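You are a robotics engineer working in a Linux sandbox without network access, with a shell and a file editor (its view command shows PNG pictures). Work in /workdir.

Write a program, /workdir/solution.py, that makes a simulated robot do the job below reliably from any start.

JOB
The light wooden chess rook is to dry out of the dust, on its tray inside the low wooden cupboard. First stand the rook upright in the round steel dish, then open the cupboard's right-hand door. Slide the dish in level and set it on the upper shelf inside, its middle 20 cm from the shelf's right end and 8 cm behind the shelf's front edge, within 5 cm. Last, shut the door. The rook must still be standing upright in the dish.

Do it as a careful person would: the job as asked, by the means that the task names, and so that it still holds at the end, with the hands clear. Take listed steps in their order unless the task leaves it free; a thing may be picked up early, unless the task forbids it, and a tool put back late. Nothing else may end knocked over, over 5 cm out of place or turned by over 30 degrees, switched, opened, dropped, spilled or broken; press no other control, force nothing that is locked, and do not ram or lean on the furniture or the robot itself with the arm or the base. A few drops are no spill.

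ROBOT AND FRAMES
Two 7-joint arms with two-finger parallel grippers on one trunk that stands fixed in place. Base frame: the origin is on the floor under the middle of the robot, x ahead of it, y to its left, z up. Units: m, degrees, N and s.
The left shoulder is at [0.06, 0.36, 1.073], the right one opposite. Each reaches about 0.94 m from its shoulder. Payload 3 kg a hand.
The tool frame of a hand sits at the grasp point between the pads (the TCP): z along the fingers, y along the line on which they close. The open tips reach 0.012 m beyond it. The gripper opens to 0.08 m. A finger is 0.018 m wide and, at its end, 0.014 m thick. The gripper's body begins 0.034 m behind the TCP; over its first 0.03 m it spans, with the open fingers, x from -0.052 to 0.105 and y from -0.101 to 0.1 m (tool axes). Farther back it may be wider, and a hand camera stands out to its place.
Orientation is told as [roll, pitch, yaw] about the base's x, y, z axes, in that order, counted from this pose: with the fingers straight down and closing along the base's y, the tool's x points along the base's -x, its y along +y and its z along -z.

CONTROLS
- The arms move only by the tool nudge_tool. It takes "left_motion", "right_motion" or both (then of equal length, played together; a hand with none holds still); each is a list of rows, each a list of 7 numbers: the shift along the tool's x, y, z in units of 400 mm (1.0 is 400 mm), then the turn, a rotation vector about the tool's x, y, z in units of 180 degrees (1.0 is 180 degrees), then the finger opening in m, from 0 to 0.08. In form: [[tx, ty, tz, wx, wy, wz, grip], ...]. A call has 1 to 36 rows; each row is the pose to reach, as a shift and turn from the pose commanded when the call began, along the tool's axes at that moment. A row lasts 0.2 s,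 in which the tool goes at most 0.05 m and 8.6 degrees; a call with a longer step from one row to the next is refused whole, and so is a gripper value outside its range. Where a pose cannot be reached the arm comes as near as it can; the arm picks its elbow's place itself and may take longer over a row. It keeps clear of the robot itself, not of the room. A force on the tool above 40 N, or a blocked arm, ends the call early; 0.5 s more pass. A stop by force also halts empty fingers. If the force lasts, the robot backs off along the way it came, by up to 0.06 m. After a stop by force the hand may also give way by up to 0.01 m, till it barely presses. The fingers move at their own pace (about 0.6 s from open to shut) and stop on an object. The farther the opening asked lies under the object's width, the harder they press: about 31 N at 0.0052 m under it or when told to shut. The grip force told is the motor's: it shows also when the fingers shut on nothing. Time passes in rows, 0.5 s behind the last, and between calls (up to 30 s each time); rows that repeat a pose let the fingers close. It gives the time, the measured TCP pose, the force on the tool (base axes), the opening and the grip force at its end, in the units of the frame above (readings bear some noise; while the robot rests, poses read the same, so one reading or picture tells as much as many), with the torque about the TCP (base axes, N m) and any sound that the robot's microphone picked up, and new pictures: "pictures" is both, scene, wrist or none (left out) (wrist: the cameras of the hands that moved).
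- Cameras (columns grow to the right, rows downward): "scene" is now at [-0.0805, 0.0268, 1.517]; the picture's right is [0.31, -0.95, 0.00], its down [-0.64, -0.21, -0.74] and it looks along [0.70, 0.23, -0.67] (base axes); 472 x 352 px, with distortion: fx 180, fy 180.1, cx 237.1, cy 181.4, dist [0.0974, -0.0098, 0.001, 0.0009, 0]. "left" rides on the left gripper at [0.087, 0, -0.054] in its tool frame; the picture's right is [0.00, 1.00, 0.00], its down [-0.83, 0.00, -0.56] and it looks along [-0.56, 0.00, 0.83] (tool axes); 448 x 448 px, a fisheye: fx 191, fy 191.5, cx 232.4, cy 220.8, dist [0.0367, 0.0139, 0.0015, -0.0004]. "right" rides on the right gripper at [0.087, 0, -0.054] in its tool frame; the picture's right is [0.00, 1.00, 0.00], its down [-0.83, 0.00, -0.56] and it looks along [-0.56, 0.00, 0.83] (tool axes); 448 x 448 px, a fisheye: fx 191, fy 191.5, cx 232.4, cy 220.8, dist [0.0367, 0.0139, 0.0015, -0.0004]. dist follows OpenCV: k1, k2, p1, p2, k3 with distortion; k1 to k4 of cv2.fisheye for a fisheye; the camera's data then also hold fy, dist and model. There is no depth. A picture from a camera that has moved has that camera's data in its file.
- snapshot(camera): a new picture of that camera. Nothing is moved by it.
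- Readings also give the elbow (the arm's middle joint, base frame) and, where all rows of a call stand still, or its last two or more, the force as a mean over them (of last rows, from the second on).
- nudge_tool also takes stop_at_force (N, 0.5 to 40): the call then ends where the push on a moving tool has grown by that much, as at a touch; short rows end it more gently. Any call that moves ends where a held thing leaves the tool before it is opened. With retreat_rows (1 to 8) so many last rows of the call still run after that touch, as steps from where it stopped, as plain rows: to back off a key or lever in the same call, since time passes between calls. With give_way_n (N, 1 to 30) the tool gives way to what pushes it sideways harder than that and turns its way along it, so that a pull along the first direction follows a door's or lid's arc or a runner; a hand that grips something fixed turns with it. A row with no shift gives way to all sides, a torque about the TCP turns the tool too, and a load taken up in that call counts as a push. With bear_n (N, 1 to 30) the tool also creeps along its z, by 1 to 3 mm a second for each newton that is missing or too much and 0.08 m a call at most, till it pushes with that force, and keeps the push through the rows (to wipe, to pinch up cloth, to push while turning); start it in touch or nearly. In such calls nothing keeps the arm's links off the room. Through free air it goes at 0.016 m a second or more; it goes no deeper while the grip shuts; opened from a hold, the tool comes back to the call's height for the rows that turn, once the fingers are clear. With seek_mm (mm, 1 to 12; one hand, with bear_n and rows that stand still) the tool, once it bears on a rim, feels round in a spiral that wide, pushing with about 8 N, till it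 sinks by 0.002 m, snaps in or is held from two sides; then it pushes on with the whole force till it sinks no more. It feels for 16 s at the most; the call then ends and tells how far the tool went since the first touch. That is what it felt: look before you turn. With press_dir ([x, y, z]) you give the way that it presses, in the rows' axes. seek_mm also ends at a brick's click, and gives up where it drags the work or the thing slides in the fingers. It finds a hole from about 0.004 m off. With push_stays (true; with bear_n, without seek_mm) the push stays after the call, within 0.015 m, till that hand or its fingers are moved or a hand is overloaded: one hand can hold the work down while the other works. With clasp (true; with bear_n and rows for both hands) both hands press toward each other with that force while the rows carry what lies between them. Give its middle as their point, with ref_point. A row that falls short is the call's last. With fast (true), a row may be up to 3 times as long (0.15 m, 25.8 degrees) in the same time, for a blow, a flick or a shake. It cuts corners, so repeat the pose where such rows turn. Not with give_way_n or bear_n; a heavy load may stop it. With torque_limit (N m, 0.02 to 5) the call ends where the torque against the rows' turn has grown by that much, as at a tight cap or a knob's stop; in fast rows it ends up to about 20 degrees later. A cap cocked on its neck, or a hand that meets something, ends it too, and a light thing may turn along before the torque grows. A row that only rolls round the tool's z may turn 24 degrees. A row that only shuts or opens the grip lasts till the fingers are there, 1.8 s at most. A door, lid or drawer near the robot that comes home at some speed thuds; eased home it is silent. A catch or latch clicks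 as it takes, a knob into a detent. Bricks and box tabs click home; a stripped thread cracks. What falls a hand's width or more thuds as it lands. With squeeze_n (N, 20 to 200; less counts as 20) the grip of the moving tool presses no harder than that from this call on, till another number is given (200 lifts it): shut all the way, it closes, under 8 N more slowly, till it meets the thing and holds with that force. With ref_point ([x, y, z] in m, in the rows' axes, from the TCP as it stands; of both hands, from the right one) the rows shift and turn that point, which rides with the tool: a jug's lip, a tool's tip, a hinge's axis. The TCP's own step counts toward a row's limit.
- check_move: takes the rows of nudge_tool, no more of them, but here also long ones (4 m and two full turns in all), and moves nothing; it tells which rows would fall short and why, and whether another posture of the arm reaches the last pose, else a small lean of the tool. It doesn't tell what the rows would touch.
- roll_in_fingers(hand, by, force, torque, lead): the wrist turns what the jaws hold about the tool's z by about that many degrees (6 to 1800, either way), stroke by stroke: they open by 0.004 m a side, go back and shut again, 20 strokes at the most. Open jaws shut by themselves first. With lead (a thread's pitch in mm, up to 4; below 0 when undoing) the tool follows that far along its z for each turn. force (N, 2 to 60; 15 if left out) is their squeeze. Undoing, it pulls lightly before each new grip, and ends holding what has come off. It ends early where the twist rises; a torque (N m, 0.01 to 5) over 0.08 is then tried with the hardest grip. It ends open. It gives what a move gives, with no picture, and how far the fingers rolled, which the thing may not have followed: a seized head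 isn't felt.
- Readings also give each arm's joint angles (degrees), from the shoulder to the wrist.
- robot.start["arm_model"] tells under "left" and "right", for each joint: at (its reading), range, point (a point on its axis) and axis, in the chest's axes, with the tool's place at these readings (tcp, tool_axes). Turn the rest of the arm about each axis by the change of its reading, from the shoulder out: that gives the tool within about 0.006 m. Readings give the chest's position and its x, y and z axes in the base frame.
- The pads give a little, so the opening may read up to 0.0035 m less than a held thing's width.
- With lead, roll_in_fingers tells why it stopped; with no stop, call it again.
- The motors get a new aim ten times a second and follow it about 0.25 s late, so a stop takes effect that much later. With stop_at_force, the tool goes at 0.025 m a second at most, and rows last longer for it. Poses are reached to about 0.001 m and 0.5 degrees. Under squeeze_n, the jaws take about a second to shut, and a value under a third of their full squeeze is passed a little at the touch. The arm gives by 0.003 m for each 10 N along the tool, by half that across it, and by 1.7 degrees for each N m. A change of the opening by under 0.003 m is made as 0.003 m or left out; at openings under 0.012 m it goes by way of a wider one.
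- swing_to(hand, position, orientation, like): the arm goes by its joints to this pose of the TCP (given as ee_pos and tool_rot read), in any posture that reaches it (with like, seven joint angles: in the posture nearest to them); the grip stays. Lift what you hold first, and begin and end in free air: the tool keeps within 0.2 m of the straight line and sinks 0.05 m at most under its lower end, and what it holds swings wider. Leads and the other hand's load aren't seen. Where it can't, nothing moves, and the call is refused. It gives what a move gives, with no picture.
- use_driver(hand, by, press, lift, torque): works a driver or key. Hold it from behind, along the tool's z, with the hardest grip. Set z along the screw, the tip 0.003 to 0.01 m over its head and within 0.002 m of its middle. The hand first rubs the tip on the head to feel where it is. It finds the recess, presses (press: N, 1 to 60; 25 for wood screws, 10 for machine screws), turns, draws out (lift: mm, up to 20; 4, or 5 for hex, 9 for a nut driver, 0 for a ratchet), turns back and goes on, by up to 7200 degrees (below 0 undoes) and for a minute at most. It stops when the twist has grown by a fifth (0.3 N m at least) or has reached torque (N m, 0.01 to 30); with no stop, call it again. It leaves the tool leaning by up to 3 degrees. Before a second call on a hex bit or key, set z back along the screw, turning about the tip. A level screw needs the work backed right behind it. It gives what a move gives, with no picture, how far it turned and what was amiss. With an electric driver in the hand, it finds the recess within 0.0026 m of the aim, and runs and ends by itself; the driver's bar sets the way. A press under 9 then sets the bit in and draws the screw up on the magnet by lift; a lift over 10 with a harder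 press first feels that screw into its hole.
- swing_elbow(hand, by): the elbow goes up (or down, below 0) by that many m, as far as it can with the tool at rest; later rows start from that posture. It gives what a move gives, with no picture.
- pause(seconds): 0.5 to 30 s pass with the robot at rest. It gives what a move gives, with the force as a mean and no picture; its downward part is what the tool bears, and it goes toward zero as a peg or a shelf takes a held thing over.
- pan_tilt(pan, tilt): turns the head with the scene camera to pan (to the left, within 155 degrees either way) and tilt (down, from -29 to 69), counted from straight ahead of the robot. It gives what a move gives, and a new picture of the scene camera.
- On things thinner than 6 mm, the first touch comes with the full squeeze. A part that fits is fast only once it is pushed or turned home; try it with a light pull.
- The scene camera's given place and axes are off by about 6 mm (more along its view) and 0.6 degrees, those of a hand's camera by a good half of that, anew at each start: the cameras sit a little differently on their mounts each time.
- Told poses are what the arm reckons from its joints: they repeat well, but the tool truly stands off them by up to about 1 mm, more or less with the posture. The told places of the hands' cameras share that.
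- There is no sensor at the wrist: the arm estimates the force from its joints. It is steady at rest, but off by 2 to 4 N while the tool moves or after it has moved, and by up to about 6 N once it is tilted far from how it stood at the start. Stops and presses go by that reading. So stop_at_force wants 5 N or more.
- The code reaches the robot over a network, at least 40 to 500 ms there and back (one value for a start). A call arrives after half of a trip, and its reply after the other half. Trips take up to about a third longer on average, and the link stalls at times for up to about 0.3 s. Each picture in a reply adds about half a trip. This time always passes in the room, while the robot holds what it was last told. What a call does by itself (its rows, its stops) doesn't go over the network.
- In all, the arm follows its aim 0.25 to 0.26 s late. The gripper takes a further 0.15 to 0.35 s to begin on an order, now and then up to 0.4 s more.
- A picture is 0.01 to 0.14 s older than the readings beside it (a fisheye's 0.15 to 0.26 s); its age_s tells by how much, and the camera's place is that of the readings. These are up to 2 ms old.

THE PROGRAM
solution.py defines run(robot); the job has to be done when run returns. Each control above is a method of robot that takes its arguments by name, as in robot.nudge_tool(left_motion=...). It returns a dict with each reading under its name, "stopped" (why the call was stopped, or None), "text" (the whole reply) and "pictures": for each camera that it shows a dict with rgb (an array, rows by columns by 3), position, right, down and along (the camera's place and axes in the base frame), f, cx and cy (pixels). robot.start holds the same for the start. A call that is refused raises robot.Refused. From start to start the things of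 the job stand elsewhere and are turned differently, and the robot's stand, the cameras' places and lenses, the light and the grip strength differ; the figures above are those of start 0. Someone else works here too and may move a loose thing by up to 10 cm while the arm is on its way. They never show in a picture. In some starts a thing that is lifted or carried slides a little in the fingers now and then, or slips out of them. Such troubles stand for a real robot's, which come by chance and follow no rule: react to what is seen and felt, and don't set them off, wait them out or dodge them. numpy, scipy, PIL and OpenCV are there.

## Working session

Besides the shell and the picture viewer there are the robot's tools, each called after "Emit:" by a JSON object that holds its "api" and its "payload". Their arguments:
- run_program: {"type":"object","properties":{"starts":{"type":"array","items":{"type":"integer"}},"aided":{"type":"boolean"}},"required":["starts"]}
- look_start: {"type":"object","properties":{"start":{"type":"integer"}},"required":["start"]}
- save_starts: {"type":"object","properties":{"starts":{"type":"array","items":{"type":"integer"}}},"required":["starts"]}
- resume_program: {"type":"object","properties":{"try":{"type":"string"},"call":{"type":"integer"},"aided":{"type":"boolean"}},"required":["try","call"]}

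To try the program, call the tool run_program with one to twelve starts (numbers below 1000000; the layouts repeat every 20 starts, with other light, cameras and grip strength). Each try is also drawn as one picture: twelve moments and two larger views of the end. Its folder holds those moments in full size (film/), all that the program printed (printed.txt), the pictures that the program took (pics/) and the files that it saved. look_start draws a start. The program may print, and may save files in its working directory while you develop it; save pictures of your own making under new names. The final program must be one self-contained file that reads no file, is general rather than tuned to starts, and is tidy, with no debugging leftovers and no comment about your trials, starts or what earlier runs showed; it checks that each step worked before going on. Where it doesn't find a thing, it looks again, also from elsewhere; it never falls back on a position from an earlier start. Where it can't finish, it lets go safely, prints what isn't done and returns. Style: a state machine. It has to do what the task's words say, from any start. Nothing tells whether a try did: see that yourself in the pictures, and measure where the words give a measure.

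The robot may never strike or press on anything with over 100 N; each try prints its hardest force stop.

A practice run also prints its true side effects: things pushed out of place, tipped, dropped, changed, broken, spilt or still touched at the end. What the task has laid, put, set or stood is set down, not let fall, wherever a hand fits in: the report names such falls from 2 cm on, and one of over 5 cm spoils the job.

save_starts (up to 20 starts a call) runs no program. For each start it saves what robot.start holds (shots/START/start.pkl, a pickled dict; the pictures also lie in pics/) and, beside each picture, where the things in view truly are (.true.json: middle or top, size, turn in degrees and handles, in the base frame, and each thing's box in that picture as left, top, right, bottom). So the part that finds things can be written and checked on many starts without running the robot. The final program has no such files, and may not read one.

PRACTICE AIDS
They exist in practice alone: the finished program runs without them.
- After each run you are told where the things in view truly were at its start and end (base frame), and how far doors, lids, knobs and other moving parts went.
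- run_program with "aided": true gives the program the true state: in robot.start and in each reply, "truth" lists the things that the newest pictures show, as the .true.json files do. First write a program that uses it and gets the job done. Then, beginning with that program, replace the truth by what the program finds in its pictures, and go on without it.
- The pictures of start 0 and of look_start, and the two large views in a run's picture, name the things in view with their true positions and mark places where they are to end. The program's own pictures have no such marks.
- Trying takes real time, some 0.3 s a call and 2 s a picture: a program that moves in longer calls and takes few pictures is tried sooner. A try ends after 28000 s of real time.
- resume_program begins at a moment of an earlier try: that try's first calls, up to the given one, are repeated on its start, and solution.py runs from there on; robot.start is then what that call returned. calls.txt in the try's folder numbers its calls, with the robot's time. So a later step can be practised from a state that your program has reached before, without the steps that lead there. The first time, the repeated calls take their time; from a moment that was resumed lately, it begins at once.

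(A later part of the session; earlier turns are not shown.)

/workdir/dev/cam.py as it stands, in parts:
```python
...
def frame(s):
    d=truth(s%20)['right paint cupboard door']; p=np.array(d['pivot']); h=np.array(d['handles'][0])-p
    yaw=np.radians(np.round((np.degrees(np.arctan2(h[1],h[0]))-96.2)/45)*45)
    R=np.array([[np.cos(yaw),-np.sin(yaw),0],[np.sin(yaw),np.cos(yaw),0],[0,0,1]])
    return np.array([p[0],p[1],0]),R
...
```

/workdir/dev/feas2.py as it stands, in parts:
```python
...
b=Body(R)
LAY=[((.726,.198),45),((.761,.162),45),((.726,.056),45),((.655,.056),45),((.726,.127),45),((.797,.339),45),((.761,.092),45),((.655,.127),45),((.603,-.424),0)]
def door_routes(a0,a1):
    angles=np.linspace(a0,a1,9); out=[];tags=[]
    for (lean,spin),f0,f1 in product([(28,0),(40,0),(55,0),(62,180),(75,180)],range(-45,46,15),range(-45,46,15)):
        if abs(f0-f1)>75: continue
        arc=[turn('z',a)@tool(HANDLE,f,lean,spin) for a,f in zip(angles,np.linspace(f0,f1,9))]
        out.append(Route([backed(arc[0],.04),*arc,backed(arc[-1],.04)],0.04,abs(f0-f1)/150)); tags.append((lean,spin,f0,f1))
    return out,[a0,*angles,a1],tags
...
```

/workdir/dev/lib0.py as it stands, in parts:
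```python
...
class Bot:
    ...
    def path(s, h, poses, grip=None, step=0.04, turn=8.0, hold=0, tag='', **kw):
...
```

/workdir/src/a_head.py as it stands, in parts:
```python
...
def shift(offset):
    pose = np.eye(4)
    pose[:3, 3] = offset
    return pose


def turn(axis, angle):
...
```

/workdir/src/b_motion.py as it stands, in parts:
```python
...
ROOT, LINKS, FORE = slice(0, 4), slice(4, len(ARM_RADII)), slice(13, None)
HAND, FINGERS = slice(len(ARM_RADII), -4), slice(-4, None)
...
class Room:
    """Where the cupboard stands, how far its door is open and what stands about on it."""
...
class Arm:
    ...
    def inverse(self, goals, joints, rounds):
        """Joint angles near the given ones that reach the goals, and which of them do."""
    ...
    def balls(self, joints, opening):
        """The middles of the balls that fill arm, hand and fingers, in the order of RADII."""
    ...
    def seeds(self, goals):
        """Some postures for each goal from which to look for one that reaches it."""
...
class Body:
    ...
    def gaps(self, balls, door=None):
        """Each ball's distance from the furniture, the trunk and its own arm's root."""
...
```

```bash
cd /workdir && cat src/a_head.py src/b_motion.py
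```

```text
"""Stand the rook in the dish, put the dish on the cupboard's upper shelf and shut the door.

Poses are 4 x 4 matrices. The job is laid out in the cupboard's frame, which is found in the
pictures: its origin lies on the floor under the right-hand door's hinge, x points into the
cupboard, y to the left along its front and z up. Lengths are in m and angles in degrees.
"""
from collections import namedtuple
from itertools import product

import cv2
import numpy as np
from scipy import ndimage
from scipy.optimize import minimize
from scipy.spatial import cKDTree
from scipy.spatial.transform import Rotation

# The cupboard's build.
WIDTH, DEPTH, TOP = 0.797, 0.41, 0.80
BOARD, PLINTH = 0.018, 0.08
SEAM_X, SEAM_Y = 0.019, 0.3985
HANDLE = np.array([-0.038, 0.352, 0.72])
HANDLE_BAR = 0.012
SHELF, SHELF_FRONT, SHELF_RIGHT = 0.449, 0.035, 0.02

# The dish, and the rook's outline as radius over height.
DISH_RADIUS, DISH_HEIGHT, DISH_FLARE = 0.0585, 0.034, 22.0
DISH_FLOOR, DISH_FLOOR_RADIUS = 0.014, 0.049
ROOK_OUTLINE = np.array([(0.0, 0.015), (0.005, 0.0155), (0.011, 0.013), (0.016, 0.009),
                         (0.038, 0.0085), (0.041, 0.012), (0.056, 0.0122)])
ROOK_HEIGHT, ROOK_HEAD, ROOK_NECK = 0.056, 0.047, 0.028
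ROOK_LYING_HEIGHT, ROOK_LYING_TILT = 0.0138, 93.5

# The job.
GOAL = np.array([SHELF_FRONT + 0.08, SHELF_RIGHT + 0.20, SHELF])
DOOR_OPEN = 92.0
WIDE = 0.08
UP = np.array([0.0, 0.0, 1.0])


class Trouble(Exception):
    """A step did not go as it should."""


# ---------------------------------------------------------------- geometry

DOWNWARD = np.diag([-1.0, 1.0, -1.0, 1.0])


def shift(offset):
    pose = np.eye(4)
    pose[:3, 3] = offset
    return pose


def turn(axis, angle):
    i, j = {"x": (1, 2), "y": (2, 0), "z": (0, 1)}[axis]
    pose = np.eye(4)
    pose[i, i] = pose[j, j] = np.cos(np.radians(angle))
    pose[j, i] = np.sin(np.radians(angle))
    pose[i, j] = -pose[j, i]
    return pose


def tool(place, heading, lean=0.0, spin=0.0):
    """Fingers down at a place, leaning toward a heading, then spun about their own length."""
    return shift(place) @ turn("z", heading) @ turn("y", -lean) @ DOWNWARD @ turn("z", spin)


def raised(pose, height):
    return shift(height * UP) @ pose


def backed(pose, distance):
    return pose @ shift(-distance * UP)


def out_of(frame, points):
    return points @ frame[:3, :3].T + frame[:3, 3]


def into(frame, points):
    return (points - frame[:3, 3]) @ frame[:3, :3]


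def bearing(angle):
    angle = np.radians(angle)
    return np.stack([np.cos(angle), np.sin(angle), np.zeros_like(angle)], axis=-1)


def heading_of(vector):
    return np.degrees(np.arctan2(vector[1], vector[0]))


def level_distance(a, b):
    return np.linalg.norm((a - b)[..., :2], axis=-1)


def lattice(*axes):
    return np.stack(np.meshgrid(*axes, indexing="ij"), axis=-1)


def turn_between(a, b):
    """The rotation vector (radians, in a's axes) that takes pose a to pose b."""
    return Rotation.from_matrix(a[..., :3, :3].swapaxes(-1, -2) @ b[..., :3, :3]).as_rotvec()


def apart(a, b):
    return np.linalg.norm(a[:3, 3] - b[:3, 3]), np.degrees(np.linalg.norm(turn_between(a, b)))


def blend(a, b, share):
    pose = a + share * (b - a)
    pose[..., :3, :3] = a[..., :3, :3] @ Rotation.from_rotvec(share * turn_between(a, b)).as_matrix()
    return pose


def box_distance(points, box):
    beyond = np.maximum(np.subtract(box[0], points), np.subtract(points, box[1]))
    return np.linalg.norm(np.maximum(beyond, 0), axis=-1) + np.minimum(beyond.max(axis=-1), 0)


def box_hit(origin, rays, box):
    """Which rays from an origin pass through a box."""
    near, far = 0.0, np.inf
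    for i in range(3):
        a, b = ((side[i] - origin[i]) / (rays[..., i] + 1e-12) for side in box)
        near, far = np.maximum(near, np.minimum(a, b)), np.minimum(far, np.maximum(a, b))
    return near < far


# ---------------------------------------------------------------- the room and the arms

CUPBOARD = ((0, 0, PLINTH), (DEPTH, WIDTH, TOP))
DOOR = ((0, 0, PLINTH), (BOARD, SEAM_Y, TOP))
DOOR_BAR = ((-0.044, 0.346, 0.585), (0, 0.358, 0.755))
FURNITURE = [
    ((SEAM_X, 0, TOP - BOARD), (DEPTH, WIDTH, TOP)),    # top
    ((SEAM_X, 0, 0), (DEPTH, BOARD, TOP)),              # right side
    ((SHELF_FRONT, 0, 0), (DEPTH, WIDTH, SHELF)),       # shelf and all below it
    ((0, SEAM_Y, 0), (DEPTH, WIDTH, TOP)),              # left half
    ((-0.044, 0.439, 0.585), (0, 0.451, 0.755)),        # left handle
    ((DEPTH, -2, 0), (2, 2, 3)),                        # wall behind
    ((-2, WIDTH + 0.24, 0), (2, 2, 3)),                 # wall on the left
    ((-0.46, -2, TOP - 0.05), (2, -0.15, TOP)),         # top of the bench on the right
    ((-0.46, -2, 0), (2, -0.24, TOP)),                  # its frame
    ((-0.02, -2, 0), (2, -0.17, TOP + 0.1)),            # room for what lies on it
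    ((0.2, -2, 0), (2, -0.15, TOP + 0.4)),              # and for what stands at its back
]
TRUNK = [((-0.2, -0.48, 0.70), (0.18, 0.48, 0.74)), ((-0.1, -0.1, 0), (0.1, 0.1, 0.74)),
         ((-0.16, -0.06, 0.74), (-0.05, 0.06, 1.58))]

# Balls (x, y, z, radius; tool axes) that fill the hand, and the radii of those along the arm.
HAND_BALLS = np.array(
    [(0, y, z, 0.021) for y in (-0.082, -0.05, -0.017, 0.017, 0.05, 0.082) for z in (-0.053, -0.088)]
    + [(-0.042, y, z, 0.013) for y in (-0.009, 0.009) for z in (-0.055, -0.07)]
    + [(0.092, 0, -0.064, 0.021), (0.055, 0, -0.08, 0.01), (0, 0.065, -0.135, 0.028),
       (0, -0.07, -0.11, 0.018), (0, 0, -0.14, 0.048)])
ARM_RADII = np.array([0.09, 0.07, 0.065, 0.065, 0.065, 0.065, 0.06, 0.06, 0.06, 0.058,
                      0.048, 0.036, 0.038, 0.05, 0.052, 0.05, 0.044])
RADII = np.concatenate([ARM_RADII, HAND_BALLS[:, 3], [0.008, 0.012] * 2])
ROOT, LINKS, FORE = slice(0, 4), slice(4, len(ARM_RADII)), slice(13, None)
HAND, FINGERS = slice(len(ARM_RADII), -4), slice(-4, None)
FOLDED = np.array([0.0, -30.0, 0.0, 130.0, 0.0, 80.0, 0.0])

Route = namedtuple("Route", "poses opening cost", defaults=(WIDE, 0.0))
Plan = namedtuple("Plan", "arm joints poses opening cost crowded")


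def shortfall(have, want):
    return (np.maximum(want - have, 0) / want) ** 2


class Room:
    """Where the cupboard stands, how far its door is open and what stands about on it."""

    def __init__(self, frame):
        self.frame = frame
        self.door = 0.0
        self.things = cKDTree(np.zeros((0, 3)))

    def furniture_gap(self, balls, door=None):
        inside = into(self.frame, balls)
        on_door = into(turn("z", self.door if door is None else door), inside)
        gaps = [box_distance(inside, box) for box in FURNITURE]
        gaps += [box_distance(on_door, box) for box in (DOOR, DOOR_BAR)]
        return np.min(gaps, axis=0) - RADII

    def things_gap(self, balls):
        distance = self.things.query(into(self.frame, balls), distance_upper_bound=0.1)[0]
        return np.minimum(distance - RADII, 0.1)


class Arm:
    """One arm: its kinematics, for many postures at once, and its moves."""

    def __init__(self, body, name):
        self.body, self.name = body, name
        start = body.robot.start
        model = start["arm_model"][name]
        chest = shift(start["chest position"])
        chest[:3, :3] = np.transpose(start["chest axes"])
        self.rest = np.array(model["at"])
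        self.low, self.high = np.transpose(model["range"])
        self.points = out_of(chest, np.array(model["point"]))
        self.axes = np.array(model["axis"]) @ chest[:3, :3].T
        self.axes /= np.linalg.norm(self.axes, axis=1, keepdims=True)
        self.skews = np.cross(np.eye(3), self.axes[:, None])
        self.tool = shift(model["tcp"])
        self.tool[:3, :3] = Rotation.from_matrix(np.transpose(model["tool_axes"])).as_matrix()
        self.tool = chest @ self.tool
        self.aim = self.pose
        self.opening = WIDE

    def read(self, what):
        return np.array(self.body.reading[f"{self.name}_{what}"])

    @property
    def joints(self):
        return self.read("joint angles")

    @property
    def pose(self):
        pose = shift(self.read("ee_pos"))
        pose[:3, :3] = Rotation.from_euler("xyz", self.read("tool_rot"), degrees=True).as_matrix()
        return pose @ DOWNWARD

    def forward(self, joints):
        """The tool's poses, and each joint's point and axis, for rows of joint angles."""
        angles = np.radians(joints - self.rest)[..., None, None]
        moved = np.tile(np.eye(4), (len(joints), 1, 1))
        rotation, offset = moved[:, :3, :3], moved[:, :3, 3]
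        points, axes = np.empty((2, len(joints), 7, 3))
        for i, skew in enumerate(self.skews):
            points[:, i] = rotation @ self.points[i] + offset
            axes[:, i] = rotation @ self.axes[i]
            rotation[:] = rotation @ (np.eye(3) + np.sin(angles[:, i]) * skew
                                      + (1 - np.cos(angles[:, i])) * (skew @ skew))
            offset[:] = points[:, i] - rotation @ self.points[i]
        return moved @ self.tool, points, axes

    def inverse(self, goals, joints, rounds):
        """Joint angles near the given ones that reach the goals, and which of them do."""
        for _ in range(rounds):
            poses, points, axes = self.forward(joints)
            twist = (poses[:, :3, :3] @ turn_between(poses, goals)[..., None])[..., 0]
            error = np.hstack([(goals - poses)[:, :3, 3], 0.3 * twist])
            effect = np.concatenate([np.cross(axes, poses[:, None, :3, 3] - points), 0.3 * axes], 2)
            damped = effect.swapaxes(1, 2) @ effect + 2e-4 * np.eye(6)
            step = np.degrees(effect @ np.linalg.solve(damped, error[..., None]))[..., 0]
            step /= np.maximum(1, np.abs(step).max(axis=1, keepdims=True) / 25)
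            joints = np.clip(joints + step, self.low + 4, self.high - 4)
        return joints, np.linalg.norm(error, axis=1) < 0.002

    def balls(self, joints, opening):
        """The middles of the balls that fill arm, hand and fingers, in the order of RADII."""
        poses, points, axes = self.forward(joints)
        shoulder, upper, elbow, wrist = (points[:, i] for i in (0, 2, 3, 4))
        fore = axes[:, 4] * np.sign(np.sum(axes[:, 4] * (wrist - elbow), axis=1, keepdims=True))
        side, tcp, along = axes[:, 5], poses[:, :3, 3], poses[:, :3, 2]
        links = [shoulder - 0.26 * UP, shoulder - 0.14 * UP,
                 shoulder - 0.065 * axes[:, 1], shoulder + 0.065 * axes[:, 1],
                 0.6 * shoulder + 0.4 * upper, 0.28 * shoulder + 0.72 * upper,
                 elbow - 0.055 * axes[:, 3], elbow + 0.055 * axes[:, 3],
                 wrist - 0.3 * fore, wrist - 0.23 * fore, wrist - 0.17 * fore + 0.045 * side,
                 wrist - 0.115 * fore + 0.08 * side, wrist - 0.06 * fore + 0.088 * side,
                 wrist + 0.08 * side, wrist + 0.01 * side, tcp - 0.2 * along, tcp - 0.265 * along]
        hand = tcp[:, None] + HAND_BALLS[:, :3] @ poses[:, :3, :3].swapaxes(1, 2)
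        half = np.reshape(opening, (-1, 1)) / 2
        fingers = [tcp + sign * (half + out) * poses[:, :3, 1] + ahead * along
                   for sign in (-1, 1) for out, ahead in ((0.007, 0.004), (0.013, -0.018))]
        return np.concatenate([np.stack(links, 1), hand, np.stack(fingers, 1)], axis=1)

    def seeds(self, goals):
        """Some postures for each goal from which to look for one that reaches it."""
        toward = goals[:, :2, 3] - self.points[0, :2]
        facing = heading_of(toward.T) * np.sign(self.axes[0, 2])
        found = [np.tile(self.joints, (len(goals), 1))]
        for elbow, wrist in ((0, 0), (-45, 0), (45, 0), (0, -110), (0, 110)):
            joints = np.tile([-0.8 * elbow, 35.0, elbow, 120, wrist, 45, -45], (len(goals), 1))
            joints[:, 0] += facing
            poses, _, axes = self.forward(joints)
            aside, ahead = (np.sum(goals[:, :3, 0] * poses[:, :3, i], axis=1) for i in (1, 0))
            joints[:, 6] += heading_of((ahead, aside)) * np.sum(axes[:, 6] * poses[:, :3, 2], axis=1)
            found.append(joints)
        return np.concatenate(found)

    def play(self, poses, **options):
        """Run one row for each pose (base frame). Tells why it stopped, or None."""
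        for first in range(0, len(poses), 36):
            part = poses[first:first + 36]
            rows = [np.r_[into(self.aim, pose[:3, 3]) / 0.4, turn_between(self.aim, pose) / np.pi,
                          self.opening].tolist() for pose in part]
            self.body.reading = self.body.robot.nudge_tool(**{f"{self.name}_motion": rows}, **options)
            stopped = self.body.reading["stopped"]
            distance, angle = apart(self.pose, part[-1])
            if stopped or distance > 0.015 or angle > 5:
                self.aim = self.pose
                return stopped or "the arm fell short"
            self.aim = part[-1]
        return None

    def move(self, *poses, pace=0.045, **options):
        """Go through poses (cupboard frame) by straight legs, each eased in and out."""
        rows = [self.aim]
        for pose in poses:
            start, end = rows[-1], self.body.room.frame @ pose
            distance, angle = apart(start, end)
            count = max(2, int(np.ceil(np.pi / 2 * max(distance / pace, angle / 8.4))))
            rows += [blend(start, end, (1 - np.cos(np.pi * (i + 1) / count)) / 2) for i in range(count)]
        return self.play(rows[1:], **options)

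    def feel(self, pose, force=10, pace=0.004):
        """Creep to a pose (cupboard frame) and stop at a touch."""
        end = self.body.room.frame @ pose
        distance, angle = apart(self.aim, end)
        count = max(1, int(np.ceil(max(distance / pace, angle / 4))))
        return self.play([blend(self.aim, end, (i + 1) / count) for i in range(count)],
                         stop_at_force=force)

    def set_fingers(self, opening, **options):
        self.opening = float(opening)
        self.play([self.aim] * 2, **options)
        return float(self.read("width"))

    def swing(self, joints):
        """Go straight to these joint angles, in pieces short enough to keep to that way."""
        start = self.joints
        count = max(1, int(np.ceil(np.abs(joints - start)[:6].max() / 50)))
        for between in np.linspace(start, joints, count + 1)[1:]:
            pose = self.forward(between[None])[0][0]
            angles = Rotation.from_matrix((pose @ DOWNWARD)[:3, :3]).as_euler("xyz", degrees=True)
            self.body.reading = self.body.robot.swing_to(
                hand=self.name, position=pose[:3, 3].tolist(), orientation=angles.tolist(),
                like=between.tolist())
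            if self.body.reading["stopped"]:
                self.aim = self.pose
                raise Trouble(f"the {self.name} arm was stopped on its way")
            self.aim = pose

    @property
    def here(self):
        """The commanded pose in the cupboard's frame."""
        return np.linalg.inv(self.body.room.frame) @ self.aim


class Body:
    """Both arms: picks the arm, route and posture for a step and brings the arm there."""

    def __init__(self, robot):
        self.robot, self.reading = robot, robot.start
        self.room = None
        self.arms = [Arm(self, "left"), Arm(self, "right")]
        self.random = np.random.default_rng(0)

    def other(self, arm):
        return self.arms[arm is self.arms[0]]

    def gaps(self, balls, door=None):
        """Each ball's distance from the furniture, the trunk and its own arm's root."""
        gap = self.room.furniture_gap(balls, door)
        for box in TRUNK:
            gap = np.minimum(gap, box_distance(balls, box) - RADII)
        to_root = np.linalg.norm(balls[:, FORE, None] - balls[:, None, ROOT], axis=-1) - RADII[ROOT]
        gap[:, FORE] = np.minimum(gap[:, FORE], to_root.min(axis=2) - RADII[FORE])
        return gap

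    def rate(self, arm, routes, doors):
        """Follow all routes in the arm's model; the best plan for that arm, or None."""
        keys = self.room.frame @ np.array([route.poses for route in routes])
        joints = arm.seeds(keys[:, 0])
        which = np.arange(len(joints)) % len(routes)
        first, fine = arm.inverse(keys[which, 0], joints, 30)
        which, first, joints = which[fine], first[fine], first[fine]
        openings = np.array([route.opening for route in routes])
        least = np.full((len(which), 5), np.inf)
        stops = [(0, 0, 0.0)]
        for leg in range(1, keys.shape[1]):
            a, b = keys[:, leg - 1], keys[:, leg]
            size = max(np.linalg.norm((a - b)[:, :3, 3], axis=1).max() / 0.05,
                       np.linalg.norm(turn_between(a, b), axis=1).max() / 0.25)
            stops += [(leg - 1, leg, share) for share in np.linspace(0, 1, int(size) + 2)[1:]]
        for a, b, share in stops:
            if not len(which):
                return None
            before = joints
            joints, fine = arm.inverse(blend(keys[which, a], keys[which, b], share), joints, 5)
            balls = arm.balls(joints, openings[which])
            gap = self.gaps(balls, doors and doors[a] + share * (doors[b] - doors[a]))
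            slack = np.minimum(joints - arm.low, arm.high - joints)
            slack[:, 3] = np.minimum(slack[:, 3], joints[:, 3] - 30)    # an elbow nearly straight
            least = np.minimum(least, np.stack(
                [gap[:, LINKS].min(1), gap[:, HAND].min(1), self.room.things_gap(balls).min(1),
                 slack.min(1), 45 - np.abs(joints - before).max(1)], axis=1))
            fine &= (least[:, 0] > 0.008) & (least[:, 1] > 0.002) & (least[:, 3:] > 0).all(axis=1)
            which, first, joints, least = which[fine], first[fine], joints[fine], least[fine]
        if not len(which):
            return None
        cost = shortfall(least, np.array([0.05, 0.02, 0.02, 30, 30])) @ [2, 1, 2, 2, 1]
        cost += np.array([route.cost for route in routes])[which]
        cost += np.abs(first - arm.joints).mean(axis=1) / 200 + np.abs(first[:, 2]) / 400
        best = cost.argmin()
        route = routes[which[best]]
        return Plan(arm, first[best], route.poses, route.opening, cost[best], least[best, 2] < 0)

    def plan(self, routes, doors=None, arms=None):
        """The best of the routes; doors gives the door's angle at each pose, if it moves."""
        plans = [self.rate(arm, routes, doors) for arm in arms or self.arms] if routes else []
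        return min(filter(None, plans), key=lambda plan: plan.cost, default=None)

    def free(self, arm, joints):
        """How far these postures keep from everything, the other arm included."""
        balls = arm.balls(joints, arm.opening)
        other = self.other(arm)
        others = other.balls(other.joints[None], other.opening)[0]
        to_other = np.min([np.linalg.norm(balls - ball, axis=-1) - radius
                           for ball, radius in zip(others, RADII)], axis=0) - RADII - 0.02
        gap = np.minimum.reduce([self.gaps(balls), self.room.things_gap(balls), to_other])
        return gap[:, LINKS.start:].min(axis=1)

    def travel(self, arm, goal):
        """Swing an empty hand to a posture, by way of another one if something is in the way."""
        start = arm.joints
        share = np.linspace(0, 1, 16)[:, None]
        at_start, at_goal = self.free(arm, np.array([start, goal])) - 0.002
        wanted = np.minimum(0.03, np.r_[at_start + 0.03 * share[:, 0], at_goal + 0.03 * share[::-1, 0]])
        middle = (start + goal) / 2
        for spread in np.linspace(0, 1, 300):
            via = middle + spread * (self.random.uniform() * (FOLDED - middle) + self.random.normal(0, 20, 7))
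            via = np.clip(via, arm.low + 8, arm.high - 8) if spread else middle
            way = np.vstack([start + share * (via - start), via + share * (goal - via)])
            if np.all(self.free(arm, way) >= wanted):
                if spread:
                    arm.swing(via)
                arm.swing(goal)
                return
        raise Trouble(f"the {arm.name} arm has no clear way")

    def park(self, arm):
        """Fold an arm up, turned as far outward as the room lets it."""
        postures = FOLDED - np.outer([50, 35, 20, 5], np.eye(7)[0])
        gap = self.room.furniture_gap(arm.balls(postures, WIDE))[:, LINKS.start:].min(axis=1)
        posture = postures[np.minimum(gap, 0.06).argmax()]
        if np.abs(arm.joints - posture).max() > 10:
            self.travel(arm, posture)

    def begin(self, plan):
        """Clear the other arm away and bring the plan's arm to its first pose."""
        if plan is None:
            raise Trouble("neither arm can make the move")
        self.park(self.other(plan.arm))
        self.travel(plan.arm, plan.joints)
        if plan.arm.opening != plan.opening:
            plan.arm.set_fingers(plan.opening)
        return plan.arm
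```

```bash
cd /workdir && cat dev/feas2.py dev/cam.py dev/mont.py dev/lib0.py
```

```text
import sys,pickle,time
exec(open('/workdir/src/a_head.py').read()+open('/workdir/src/b_motion.py').read())
np.set_printoptions(precision=3,suppress=True,linewidth=160)
class R: start=pickle.load(open('/workdir/shots/0/start.pkl','rb'))
b=Body(R)
LAY=[((.726,.198),45),((.761,.162),45),((.726,.056),45),((.655,.056),45),((.726,.127),45),((.797,.339),45),((.761,.092),45),((.655,.127),45),((.603,-.424),0)]
def door_routes(a0,a1):
    angles=np.linspace(a0,a1,9); out=[];tags=[]
    for (lean,spin),f0,f1 in product([(28,0),(40,0),(55,0),(62,180),(75,180)],range(-45,46,15),range(-45,46,15)):
        if abs(f0-f1)>75: continue
        arc=[turn('z',a)@tool(HANDLE,f,lean,spin) for a,f in zip(angles,np.linspace(f0,f1,9))]
        out.append(Route([backed(arc[0],.04),*arc,backed(arc[-1],.04)],0.04,abs(f0-f1)/150)); tags.append((lean,spin,f0,f1))
    return out,[a0,*angles,a1],tags
def rim(c,h,spin,lam): return tool(c+0.0275*UP-0.055*bearing(h),h,22,spin)@turn('y',lam)
def dish_routes(c):
    out=[];tags=[]
    for h0,h1,spin,lam in product(range(-60,61,20),range(-60,61,15),(90,-90),(-20,0,20)):
        g=rim(c,h0,spin,lam); e=rim(GOAL,h1,spin,lam)
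        out.append(Route([backed(g,.06),g,raised(g,.02),rim(np.array([-.085,.22,.82]),h1,spin,lam),rim(np.array([-.085,.22,.66]),h1,spin,lam),rim(np.array([-.04,.22,.475]),h1,spin,lam),raised(e,.02),e,backed(e,.04)],0.03,abs(lam)/60+abs(h0-h1)/300)); tags.append((h0,h1,spin,lam))
    return out,None,tags
if __name__=='__main__':
  for piv,yaw in LAY:
    b.room=Room(shift([*piv,0])@turn('z',yaw)); print('==',piv,yaw)
    for name,(routes,doors,tags) in [('door',door_routes(0,92)),('dish',dish_routes(np.array([.14,.28,.8])))]:
        b.room.door=92
        for arm in b.arms:
            t=time.time(); p=b.rate(arm,routes,doors)
            print(' ',name,arm.name,'%.1fs'%(time.time()-t),p and ([tg for tg,r in zip(tags,routes) if r.poses is p.poses][0],round(float(p.cost),2),p.joints.round()))
import numpy as np, cv2, json, pickle
def project(c,P):
    d=np.asarray(P,float)-c['position']
    x,y,z=d@c['right'],d@c['down'],d@c['along']
    k=c['dist']
    if c['model']=='fisheye':
        r=np.hypot(x,y)+1e-12; t=np.arctan2(r,z); t2=t*t
        s=t*(1+t2*(k[0]+t2*(k[1]+t2*(k[2]+t2*k[3]))))/r
        u,v=x*s,y*s; ok=t<1.4
    else:
        ok=z>0.02; z=np.where(ok,z,1); x,y=x/z,y/z; r2=x*x+y*y; ok&=r2<4
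        s=1+r2*(k[0]+r2*(k[1]+r2*k[4]))
        u=x*s+2*k[2]*x*y+k[3]*(r2+2*x*x); v=y*s+k[2]*(r2+2*y*y)+2*k[3]*x*y
    return np.stack([np.where(ok,c['cx']+c['f']*u,-99),np.where(ok,c['cy']+c['fy']*v,-99)],-1)
def warp(c,P):
    uv=project(c,P).astype(np.float32)
    return cv2.remap(np.ascontiguousarray(c['rgb'][...,::-1]),uv[...,0],uv[...,1],cv2.INTER_CUBIC)
def truth(s):
    T={}
    for c in ['scene','left','right']:
        for t in json.load(open(f'/workdir/shots/{s}/pics/000_{c}.true.json'))['things']: T[t['name']]=t
    return T
def frame(s):
    d=truth(s%20)['right paint cupboard door']; p=np.array(d['pivot']); h=np.array(d['handles'][0])-p
    yaw=np.radians(np.round((np.degrees(np.arctan2(h[1],h[0]))-96.2)/45)*45)
    R=np.array([[np.cos(yaw),-np.sin(yaw),0],[np.sin(yaw),np.cos(yaw),0],[0,0,1]])
    return np.array([p[0],p[1],0]),R
def grid(im,us,vs,step,lab=1):
    for t in np.arange(-2,2,step):
        j=(t-us[0])/(us[1]-us[0]); i=(t-vs[0])/(vs[1]-vs[0])
        if 0<=j<len(us): 
            j=int(round(j)); im[::6,min(j,im.shape[1]-1)]=(255,0,255); cv2.putText(im,'%.2f'%t,(j+1,10),0,0.35,(255,0,0),1)
        if 0<=i<len(vs): 
            i=int(round(i)); im[min(i,im.shape[0]-1),::6]=(255,0,255); cv2.putText(im,'%.2f'%t,(0,i-1),0,0.35,(255,0,0),1)
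    return im
def topview(c,o,R,z,X=(0.5,-0.9),Y=(1.2,-0.7),res=0.0025,g=0.1):
    xs=np.arange(X[0],X[1],-res); ys=np.arange(Y[0],Y[1],-res)
    P=np.stack([*np.meshgrid(xs,ys,indexing='ij'),np.full((len(xs),len(ys)),z)],-1)@R.T+o
    return grid(warp(c,P),ys,xs,g)
def frontview(c,o,R,x,Y=(0.5,-0.1),Z=(0.9,0.3),res=0.001,g=0.05):
    zs=np.arange(Z[0],Z[1],-res); ys=np.arange(Y[0],Y[1],-res)
    z,y=np.meshgrid(zs,ys,indexing='ij')
    P=np.stack([np.full(z.shape,x),y,z],-1)@R.T+o
    return grid(warp(c,P),ys,zs,g)
def sideview(c,o,R,y,X=(0.45,-0.15),Z=(0.9,0.3),res=0.001,g=0.05):
    zs=np.arange(Z[0],Z[1],-res); xs=np.arange(X[0],X[1],-res)
    z,x=np.meshgrid(zs,xs,indexing='ij')
    P=np.stack([x,np.full(z.shape,y),z],-1)@R.T+o
    return grid(warp(c,P),xs,zs,g)
import cv2,numpy as np,sys
def mont(ims,cols,scale=1):
    h=max(i.shape[0] for i in ims);w=max(i.shape[1] for i in ims)
    rows=(len(ims)+cols-1)//cols
    M=np.zeros((rows*h,cols*w,3),np.uint8)
    for k,i in enumerate(ims): M[k//cols*h:k//cols*h+i.shape[0],k%cols*w:k%cols*w+i.shape[1]]=i
    if scale!=1: M=cv2.resize(M,None,fx=scale,fy=scale,interpolation=cv2.INTER_CUBIC if scale>1 else cv2.INTER_AREA)
    return M
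if __name__=='__main__':
    out,cols,scale=sys.argv[1],int(sys.argv[2]),float(sys.argv[3])
    ims=[]
    for f in sys.argv[4:]:
        i=cv2.imread(f); cv2.putText(i,'/'.join(x for x in f.split('/')[-3:] if x!='pics')[-34:],(2,12),0,0.42,(0,255,255),1); ims.append(i)
    cv2.imwrite(out,mont(ims,cols,scale))
import pickle
import numpy as np
import cv2
from scipy.spatial.transform import Rotation as Rot

DOWN = np.diag([-1.0, 1.0, -1.0])
def rz(d): return Rot.from_euler('z', d, degrees=True).as_matrix()
def ry(d): return Rot.from_euler('y', d, degrees=True).as_matrix()
def rx(d): return Rot.from_euler('x', d, degrees=True).as_matrix()
def from_rpy(r): return Rot.from_euler('xyz', r, degrees=True).as_matrix() @ DOWN
def to_rpy(R): return Rot.from_matrix(R @ DOWN).as_euler('xyz', degrees=True)
def tool(heading, lean, flip=False):
    R = rz(heading) @ ry(-lean) @ DOWN
    return R @ rz(180) if flip else R

class Kin:
    def __init__(s, m, chest):
        s.at = np.radians(m['at']); s.lim = np.radians(m['range'])
        s.pt = np.array(m['point']) + chest
        s.ax = np.array(m['axis']); s.ax /= np.linalg.norm(s.ax, axis=1)[:, None]
        s.tcp = np.array(m['tcp']) + chest
        s.R = np.array(m['tool_axes']).T
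        s.K = np.array([[[0,-a[2],a[1]],[a[2],0,-a[0]],[-a[1],a[0],0]] for a in s.ax]); s.K2 = s.K @ s.K
    def fk(s, q):
        d = q - s.at
        Rs = np.eye(3) + np.sin(d)[:, None, None] * s.K + (1 - np.cos(d))[:, None, None] * s.K2
        R = np.eye(3); t = np.zeros(3); P = np.empty((7, 3)); A = np.empty((7, 3))
        for i in range(7):
            P[i] = R @ s.pt[i] + t; A[i] = R @ s.ax[i]
            R = R @ Rs[i]; t = P[i] - R @ s.pt[i]
        return R @ s.tcp + t, R @ s.R, P, A
    def ik(s, p, R, q, n=60):
        q = q.copy()
        for _ in range(n):
            p1, R1, P, A = s.fk(q)
            e = np.r_[p - p1, 0.3 * cv2.Rodrigues(R @ R1.T)[0].ravel()]
            if e @ e < 1e-8: return q, True
            J = np.vstack([np.cross(A, p1 - P).T, 0.3 * A.T])
            dq = J.T @ np.linalg.solve(J @ J.T + 1e-4 * np.eye(6), e)
            dq *= min(1, 0.4 / np.abs(dq).max())
            q = np.clip(q + dq, s.lim[:, 0], s.lim[:, 1])
        return q, False

class Bot:
    def __init__(s, robot):
        s.r = robot; s.last = robot.start; s.grip = {h: 0.08 for h in ('left', 'right')}; s.n = 0
    def pose(s, h): return np.array(s.last[h + '_ee_pos']), from_rpy(s.last[h + '_tool_rot'])
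    def log(s, h, tag):
        l = s.last
        print(tag, 't', l['time_s'], l[h + '_ee_pos'], l[h + '_tool_rot'], 'F', l[h + '_force'], 'T', l[h + '_ft_torque'], 'w', l[h + '_width'], l[h + '_finger_force'], 'q', l[h + '_joint angles'], l['stopped'], [x for x in l['text'].split('\n') if not x.startswith(('left', 'right', 'chest', 'head', 'time'))])
    def path(s, h, poses, grip=None, step=0.04, turn=8.0, hold=0, tag='', **kw):
        if grip is not None: s.grip[h] = grip
        p, R = s.pose(h); way = []
        for p2, R2 in poses:
            w = Rot.from_matrix(R.T @ R2).as_rotvec()
            n = max(1, int(np.ceil(max(np.linalg.norm(p2 - p) / step, np.degrees(np.linalg.norm(w)) / turn))))
            way += [(p + (p2 - p) * k / n, R @ Rot.from_rotvec(w * k / n).as_matrix()) for k in range(1, n + 1)]
            p, R = p2, R2
        way += [way[-1]] * hold
        for i in range(0, len(way), 36):
            p, R = s.pose(h)
            rows = [[*map(float, R.T @ (a - p) / 0.4), *map(float, Rot.from_matrix(R.T @ B).as_rotvec() / np.pi), float(s.grip[h])] for a, B in way[i:i + 36]]
            s.last = s.r.nudge_tool(**{h + '_motion': rows}, **kw)
            s.log(h, tag)
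            if s.last['stopped']: break
        return s.last
    def jaws(s, h, w, **kw):
        s.grip[h] = w
        s.last = s.r.nudge_tool(**{h + '_motion': [[0, 0, 0, 0, 0, 0, w]] * 3}, **kw); s.log(h, 'jaws')
    def swing(s, h, p, R, like=None):
        kw = {} if like is None else {'like': [float(x) for x in like]}
        s.last = s.r.swing_to(hand=h, position=[float(x) for x in p], orientation=[float(x) for x in to_rpy(R)], **kw); s.log(h, 'swing')
    def snap(s, cam, name):
        r = s.r.snapshot(camera=cam)
        pickle.dump({k: v for k, v in r.items()}, open(name + '.pkl', 'wb'))
        return r
```

View /workdir/start0/pics/000_scene.png

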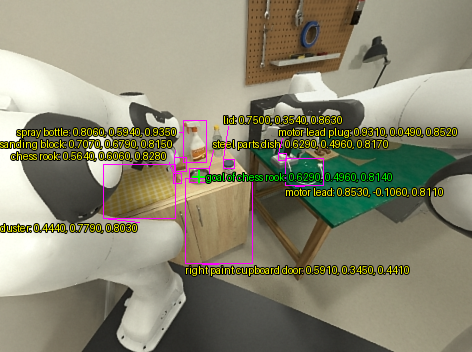

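```bash
cd /workdir && cat > dev/dbg1.py <<'EOF'
import sys; sys.path.insert(0,'/workdir/dev')
from feas2 import *
piv,yaw=LAY[2]
b.room=Room(shift([*piv,0])@turn('z',yaw))
arm=b.arms[1]
routes,doors,tags=door_routes(0,92)
r=routes[tags.index((28,0,15,-30))]
keys=b.room.frame@np.array(r.poses)
j=arm.seeds(keys[:1]); j,fine=arm.inverse(np.repeat(keys[:1],len(j),0),j,30)
print(j,fine)
for k,d in zip(keys,doors):
    j,fine=arm.inverse(np.repeat(k[None],len(j),0),j,10)
    g=b.gaps(arm.balls(j,.04),d)
    print(d,fine,g[:,LINKS].min(1),g[:,LINKS].argmin(1),g[:,HAND].min(1),g[:,HAND].argmin(1))
    print(j[1])
print(arm.low,arm.high)
EOF
python dev/dbg1.py
```

```text
[[ 51.661  53.374   4.335  98.029 -24.252   0.916  17.542]
 [ 57.475  52.915   1.207  99.224   0.929  -0.112  -2.97 ]
 [ 62.222  53.109  -1.309  98.264  21.573   0.697 -19.814]
 [ 52.581  53.256   3.743  98.353 -20.633   0.62   14.653]
 [ 36.16   57.072  19.779  92.658 -63.923   9.692  44.669]
 [ 79.266  56.515 -18.181  92.506  64.876  10.114 -49.535]] [ True  True  True  True  True  True]
0 [ True  True  True  True  True  True] [0.141 0.139 0.144 0.14  0.147 0.083] [ 9  9  3  9 11  3] [0.036 0.036 0.036 0.036 0.036 0.036] [12 12 12 12 12 12]
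[57.475 52.915  1.207 99.224  0.929 -0.112 -2.97 ]
0.0 [ True  True  True  True  True  True] [0.111 0.111 0.111 0.111 0.111 0.091] [11 11 11 11 11  3] [0.004 0.004 0.004 0.004 0.004 0.004] [4 4 4 4 4 4]
[57.663 60.293  1.089 90.839  0.894  0.893 -2.927]
11.5 [ True  True  True  True  True  True] [0.104 0.101 0.112 0.102 0.112 0.112] [ 9  9 11  9 11 11] [0.004 0.004 0.004 0.004 0.004 0.004] [4 4 4 4 4 4]
[ 51.956  52.896   6.242 108.618  -2.188  -8.875  -9.121]
23.0 [ True  True  True  True  True  True] [0.095 0.096 0.113 0.094 0.113 0.105] [ 9  9  9  9 11 10] [0.004 0.004 0.004 0.004 0.004 0.004] [4 4 4 4 4 4]
[ 43.418  48.048  11.082 122.906  -7.925 -16.6   -14.658]
34.5 [ True  True  True  True False  True] [0.096 0.099 0.113 0.094 0.109 0.102] [ 9  9 11  9 11 10] [0.004 0.004 0.004 0.004 0.004 0.004] [6 6 6 6 6 6]
[ 32.928  45.119  14.318 134.003 -16.637 -21.952 -19.805]
46.0 [ True  True  True  True False  True] [0.105 0.108 0.113 0.104 0.107 0.1  ] [ 9  9 11  9 11 10] [0.004 0.004 0.004 0.004 0.003 0.004] [ 6  6  6  6 14  6]
[ 20.365  43.615  15.967 141.394 -28.492 -23.848 -25.003]
57.5 [False  True  True  True False  True] [0.111 0.112 0.112 0.112 0.108 0.1  ] [11 11 11 11 11 10] [0.004 0.004 0.004 0.004 0.005 0.004] [6 6 6 6 6 6]
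[  3.68   43.605  18.631 144.077 -44.284 -20.185 -29.412]
69.0 [ True  True  True  True False  True] [0.067 0.109 0.109 0.066 0.067 0.099] [10 11 11 10 10 10] [0.004 0.004 0.004 0.004 0.004 0.004] [6 6 6 6 6 6]
[-24.664  48.986  31.564 141.576 -63.527  -5.023 -33.891]
80.5 [False  True  True False False  True] [0.01  0.082 0.084 0.009 0.011 0.084] [ 9 10 11  9  9 11] [0.004 0.004 0.004 0.004 0.005 0.004] [6 6 6 6 6 6]
[-49.934  60.038  46.808 137.961 -63.459  16.404 -53.416]
92.0 [False  True  True False False  True] [0.003 0.048 0.048 0.003 0.003 0.048] [ 9 11 11  9  9 11] [-0.025 -0.004 -0.004 -0.025 -0.025 -0.004] [ 1 16 16  1  1 16]
[-57.606  65.775  52.724 130.199 -55.593  30.398 -71.63 ]
92 [False  True  True False False  True] [0.039 0.082 0.082 0.039 0.039 0.082] [ 9 11 11  9  9 11] [-0.032 -0.036 -0.036 -0.032 -0.032 -0.036] [16 16 16 16 16 16]
[-63.068  63.005  57.893 132.273 -51.919  34.48  -74.263]
[-164.  -99. -164.    6. -164.  -33. -209.] [164.  99. 164. 174. 164. 179. 119.]
```

```bash
cd /workdir && sed -i 's/door_routes(0,92)/door_routes(0,83)/; s/b.room.door=92/b.room.door=83/' dev/feas2.py && sed -i 's/^DOOR_OPEN = 92.0/DOOR_OPEN = 83.0/' src/a_head.py && python dev/feas2.py
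```

```text
== (0.726, 0.198) 45
  door left 0.6s ((40, 0, 0, -30), 1.19, array([  -6.,   21.,    5.,  153., -129.,   37., -189.]))
  door right 0.4s ((40, 0, 15, 30), 2.51, array([66., 74., -4., 64., -2.,  3.,  9.]))
  dish left 3.4s ((0, 0, 90, 0), 1.79, array([ 65.,  30., -63., 142.,  43.,  13., -78.]))
  dish right 0.3s None
== (0.761, 0.162) 45
  door left 0.7s ((40, 0, 0, -30), 1.68, array([  -1.,   24.,    5.,  147., -120.,   36., -194.]))
  door right 0.6s ((40, 0, 15, 30), 1.48, array([60., 71., -0., 70., -0., -1.,  1.]))
  dish left 3.5s ((0, 0, 90, 0), 1.83, array([ 63.,  32., -60., 136.,  36.,  16., -68.]))
  dish right 0.3s None
== (0.726, 0.056) 45
  door left 0.7s ((28, 0, 15, -30), 3.31, array([  11.,   22.,    6.,  147.,  -82.,   30., -204.]))
  door right 0.5s ((28, 0, 15, 15), 0.95, array([ 79.,  57., -18.,  93.,  65.,  10., -50.]))
  dish left 3.6s ((0, 0, 90, 0), 2.47, array([ 83.,  32., -67., 141.,  31.,  18., -52.]))
  dish right 1.8s None
== (0.655, 0.056) 45
  door left 0.6s ((28, 0, 15, 15), 1.46, array([  15.,   17.,    5.,  156.,  -87.,   29., -194.]))
  door right 0.5s ((40, 0, 30, 30), 1.15, array([  73.,   51.,   -7.,   95.,  124.,    9., -126.]))
  dish left 3.3s ((-60, -15, -90, 0), 2.53, array([ 24.,   0., -16., 157.,  69.,   3.,  14.]))
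  dish right 2.8s None
== (0.726, 0.127) 45
  door left 0.7s ((40, 0, 0, -30), 1.58, array([   6.,   22.,    5.,  152., -116.,   38., -191.]))
  door right 0.6s ((28, 0, 15, 15), 0.83, array([ 54.,  62.,   7.,  80., -22.,  11.,  17.]))
  dish left 3.6s ((0, 0, 90, 0), 1.69, array([ 76.,  32., -66., 142.,  39.,  15., -66.]))
  dish right 0.3s None
== (0.797, 0.339) 45
  door left 0.6s ((40, 0, 15, -30), 2.26, array([ -24.,   29.,    4.,  136., -122.,   31., -202.]))
  door right 0.2s None
  dish left 3.8s ((-40, 0, 90, 0), 2.01, array([ -37.,   23.,   12.,  126.,   16.,   12., -127.]))
  dish right 0.3s None
== (0.761, 0.092) 45
  door left 0.6s None
  door right 0.6s ((28, 0, 15, 15), 0.82, array([ 49.,  60.,   8.,  84., -21.,   8.,  11.]))
  dish left 3.9s ((-60, -15, 90, 0), 1.94, array([   9.,   12.,   -9.,  140.,   52.,   10., -155.]))
  dish right 0.4s None
== (0.655, 0.127) 45
  door left 0.6s ((40, 0, 30, 30), 1.34, array([  10.,   20.,    8.,  155.,  -82.,   43., -187.]))
  door right 0.5s ((40, 0, 30, 30), 1.13, array([  74.,   59.,   -4.,   81.,  100.,    4., -100.]))
  dish left 3.3s ((20, 30, 90, 0), 2.4, array([ 89.,  29., -77., 149.,  19.,  21., -28.]))
  dish right 1.0s None
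== (0.603, -0.424) 0
  door left 0.5s None
  door right 0.3s ((28, 0, 15, 15), 2.5, array([  57.,   44.,  -17.,  111.,  137.,   -4., -106.]))
  dish left 2.2s None
  dish right 3.6s ((0, 0, -90, 20), 1.4, array([ 27.,  30.,  -1., 110., -45.,  39., -25.]))
```

```bash
cd /workdir && ls runs/004_start2 runs/004_start2/pics runs/005_start2 runs/005_start2/pics runs/006_start8 runs/006_start8/pics runs/007_start0 runs/007_start0/pics runs/003_start0 runs/003_start0/pics; cat dev/e2.py dev/e4.py
```

```text
runs/003_start0:
a1.pkl
a2.pkl
a3.pkl
a4.pkl
a5.pkl
a6.pkl
a7.pkl
calls.txt
film
film.png
pics
printed.txt
solution.py

runs/003_start0/pics:
000_left.json
000_left.png
000_right.json
000_right.png
000_scene.json
000_scene.png
002_left.json
002_left.png
004_left.json
004_left.png
007_left.json
007_left.png
009_left.json
009_left.png
012_left.json
012_left.png
013_right.json
013_right.png
014_scene.json
014_scene.png

runs/004_start2:
film
film.png
pics
printed.txt
solution.py

runs/004_start2/pics:
000_left.json
000_left.png
000_right.json
000_right.png
000_scene.json
000_scene.png

runs/005_start2:
b0.pkl
b1.pkl
b2.pkl
b3.pkl
b4.pkl
b5.pkl
b6.pkl
b7.pkl
b8.pkl
calls.txt
film
film.png
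pics
printed.txt
solution.py

runs/005_start2/pics:
000_left.json
000_left.png
000_right.json
000_right.png
000_scene.json
000_scene.png
004_right.json
004_right.png
006_right.json
006_right.png
017_scene.json
017_scene.png
022_left.json
022_left.png
023_scene.json
023_scene.png
027_left.json
027_left.png
029_left.json
029_left.png
030_scene.json
030_scene.png
031_right.json
031_right.png

runs/006_start8:
c0.pkl
c1.pkl
calls.txt
film
film.png
pics
printed.txt
solution.py

runs/006_start8/pics:
000_left.json
000_left.png
000_right.json
000_right.png
000_scene.json
000_scene.png
005_right.json
005_right.png
008_right.json
008_right.png

runs/007_start0:
calls.txt
d0.pkl
d1.pkl
d10.pkl
d11.pkl
d2.pkl
d3.pkl
d4.pkl
d5.pkl
d6.pkl
d7.pkl
d8.pkl
d9.pkl
film
film.png
pics
printed.txt
solution.py

runs/007_start0/pics:
000_left.json
000_left.png
000_right.json
000_right.png
000_scene.json
000_scene.png
004_left.json
004_left.png
006_left.json
006_left.png
008_left.json
008_left.png
012_left.json
012_left.png
014_left.json
014_left.png
016_left.json
016_left.png
019_left.json
019_left.png
022_left.json
022_left.png
026_left.json
026_left.png
028_left.json
028_left.png
030_left.json
030_left.png
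033_left.json
033_left.png
035_left.json
035_left.png
037_left.json
037_left.png
043_left.json
043_left.png
045_left.json
045_left.png
047_left.json
047_left.png
049_left.json
049_left.png
052_left.json
052_left.png
054_left.json
054_left.png
059_left.json
059_left.png
061_left.json
061_left.png
064_left.json
064_left.png
066_left.json
066_left.png
068_left.json
068_left.png
071_left.json
071_left.png
076_left.json
076_left.png

def truth_frame(T):
    d = T['right paint cupboard door']; p = np.array(d['pivot']); h = np.array(d['handles'][0]) - p
    yaw = np.round((np.degrees(np.arctan2(h[1], h[0])) - 96.2 - d['now']) / 45) * 45
    return np.array([p[0], p[1], 0]), yaw

def run(robot):
    b = Bot(robot)
    T = {t['name']: t for t in robot.start['truth']}
    o, yaw = truth_frame(T)
    W = lambda x, y, z, a=0: o + rz(yaw + a) @ [x, y, z]
    h = 'right'
    b.path('left', [(np.array([0.3, 0.7, 1.15]), tool(45, 0))])
    b.path(h, [(W(-.1, .352, .95), tool(yaw, 0)), (W(-.08, .352, .80), tool(yaw + 15, 30))]); b.snap(h, 'b0')
    b.path(h, [(W(-.038, .352, .725), tool(yaw + 15, 30))], stop_at_force=8); b.snap(h, 'b1')
    b.jaws(h, 0.0, squeeze_n=40)
    for a0, a1 in [(0, 2), (2, 4), (4, 10), (10, 30), (30, 60), (60, 90)]:
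        b.path(h, [(W(-.038, .352, .725, a), tool(yaw + 15 + a * 0.55, 30)) for a in np.linspace(a0, a1, 9)[1:]], tag=str(a1))
    b.snap('scene', 'b2')
    b.jaws(h, 0.04)
    b.path(h, [(W(-.06, .36, .80, 90), tool(yaw + 64, 30)), (W(-.06, .36, .95, 90), tool(yaw + 30, 0)), (np.array([0.35, -0.5, 1.1]), tool(0, 0))])
    h = 'left'
    b.path(h, [(W(-0.1, 0.25, 0.95), tool(yaw - 30, 0))]); b.snap(h, 'b3'); b.snap('scene', 'b4')
    b.swing(h, W(-0.05, 0.25, 0.90), tool(yaw - 20, 45, True), like=[20, 23, -6, 140, -98, 40, -32])
    b.path(h, [(W(-0.05, 0.25, 0.62), tool(yaw - 20, 45, True))]); b.snap(h, 'b5')
    b.path(h, [(W(-0.05, 0.22, 0.55), tool(yaw - 10, 60, True))]); b.snap(h, 'b6'); b.snap('scene', 'b7'); b.snap('right', 'b8')

def truth_frame(T):
    d = T['right paint cupboard door']; p = np.array(d['pivot']); h = np.array(d['handles'][0]) - p
    yaw = np.round((np.degrees(np.arctan2(h[1], h[0])) - 96.2 - d['now']) / 45) * 45
    return np.array([p[0], p[1], 0]), yaw

def run(robot):
    import sys; sys.stdout = open('log.txt', 'w', buffering=1)
    b = Bot(robot)
    T = {t['name']: t for t in robot.start['truth']}
    o, yaw = truth_frame(T)
    W = lambda x, y, z, a=0: o + rz(yaw + a) @ [x, y, z]
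    h = 'left'
    def see(n):
        for t in b.snap(h, n)['truth']: T[t['name']] = t
        print(n, [(T[k]['centre'], T[k]['yaw'], T[k]['tilt'], T[k]['foot_top_z']) for k in ('chess rook', 'steel parts dish')])
        return np.array(T['chess rook']['centre']), np.array(T['steel parts dish']['centre'])
    b.log = lambda h, tag: print('   ', tag, b.last[h + '_ee_pos'], b.last[h + '_force'], b.last[h + '_width'], b.last[h + '_finger_force'], b.last['stopped'], [x for x in b.last['text'].split('\n') if not x.startswith(('left', 'right', 'chest', 'head', 'time'))]) if tag or b.last['stopped'] else 0
    b.path('right', [(np.array([0.45, -0.4, 1.15]), tool(0, 0))])
    R = tool(yaw - 25, 10)
    b.path(h, [(W(0.1, 0.35, 0.98), R)])
    rook, dish = see('d0')
    for i in range(2):
        b.path(h, [(np.r_[rook[:2], 0.90], R)]); rook, dish = see('d1')
    b.path(h, [(np.r_[rook[:2], 0.848] - 0.003 * R[:, 2], R)], step=0.015, grip=0.06)
    b.jaws(h, 0, squeeze_n=25); see('d2')
    b.path(h, [(np.r_[rook[:2], 0.895], R)], step=0.015); rook, dish = see('d3')
    for i in range(2):
        spot = dish + rz(yaw - 25) @ [0.012, 0, 0]
        b.path(h, [(np.r_[spot[:2], 0.895], R)], step=0.02); rook, dish = see('d4')
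    b.path(h, [(np.r_[spot[:2], 0.868], R)], step=0.01)
    b.path(h, [(np.r_[spot[:2], 0.857], R)], step=0.001, stop_at_force=6, tag='touch'); see('d5')
    b.jaws(h, 0.05)
    b.path(h, [(np.r_[spot[:2], 0.92], R)], step=0.015); rook, dish = see('d6')
    for roll, z, lean in [(22, 0.828, 0), (20, 0.830, 0), (24, 0.830, 15)]:
        H = rz(yaw - 25)
        R = H @ tool(0, roll) @ rz(90) @ ry(lean)
        for i in range(2):
            g = dish + H @ [-0.055, 0, 0]; g[2] = z
            b.path(h, [(g - 0.06 * R[:, 2], R)], grip=0.03); rook, dish = see('d7')
        print('---', roll, z, lean)
        b.path(h, [(g, R)], step=0.01, tag='down'); see('d8')
        b.jaws(h, 0, squeeze_n=200); see('d9')
        b.path(h, [(g + [0, 0, 0.03], R)], step=0.01, tag='lift'); see('d10')
        b.path(h, [(g + [0, 0, 0.01], R)], step=0.01)
        b.path(h, [(g - [0, 0, 0.005], R)], step=0.001, stop_at_force=6, tag='touch')
        b.jaws(h, 0.03); rook, dish = see('d11')
```

```bash
cd /workdir && python dev/mont.py dev/m1.png 4 1 runs/005_start2/pics/0{04_right,06_right,17_scene,22_left,23_scene,27_left,29_left,30_scene}.png runs/007_start0/pics/0{04,08,14,22}_left.png && python dev/mont.py dev/m2.png 6 0.7 $(for s in 0 1 2 3 8 11 14 19; do ls shots/$s/pics/000_{scene,left,right}.png; done)
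```

```text
(no output)
```

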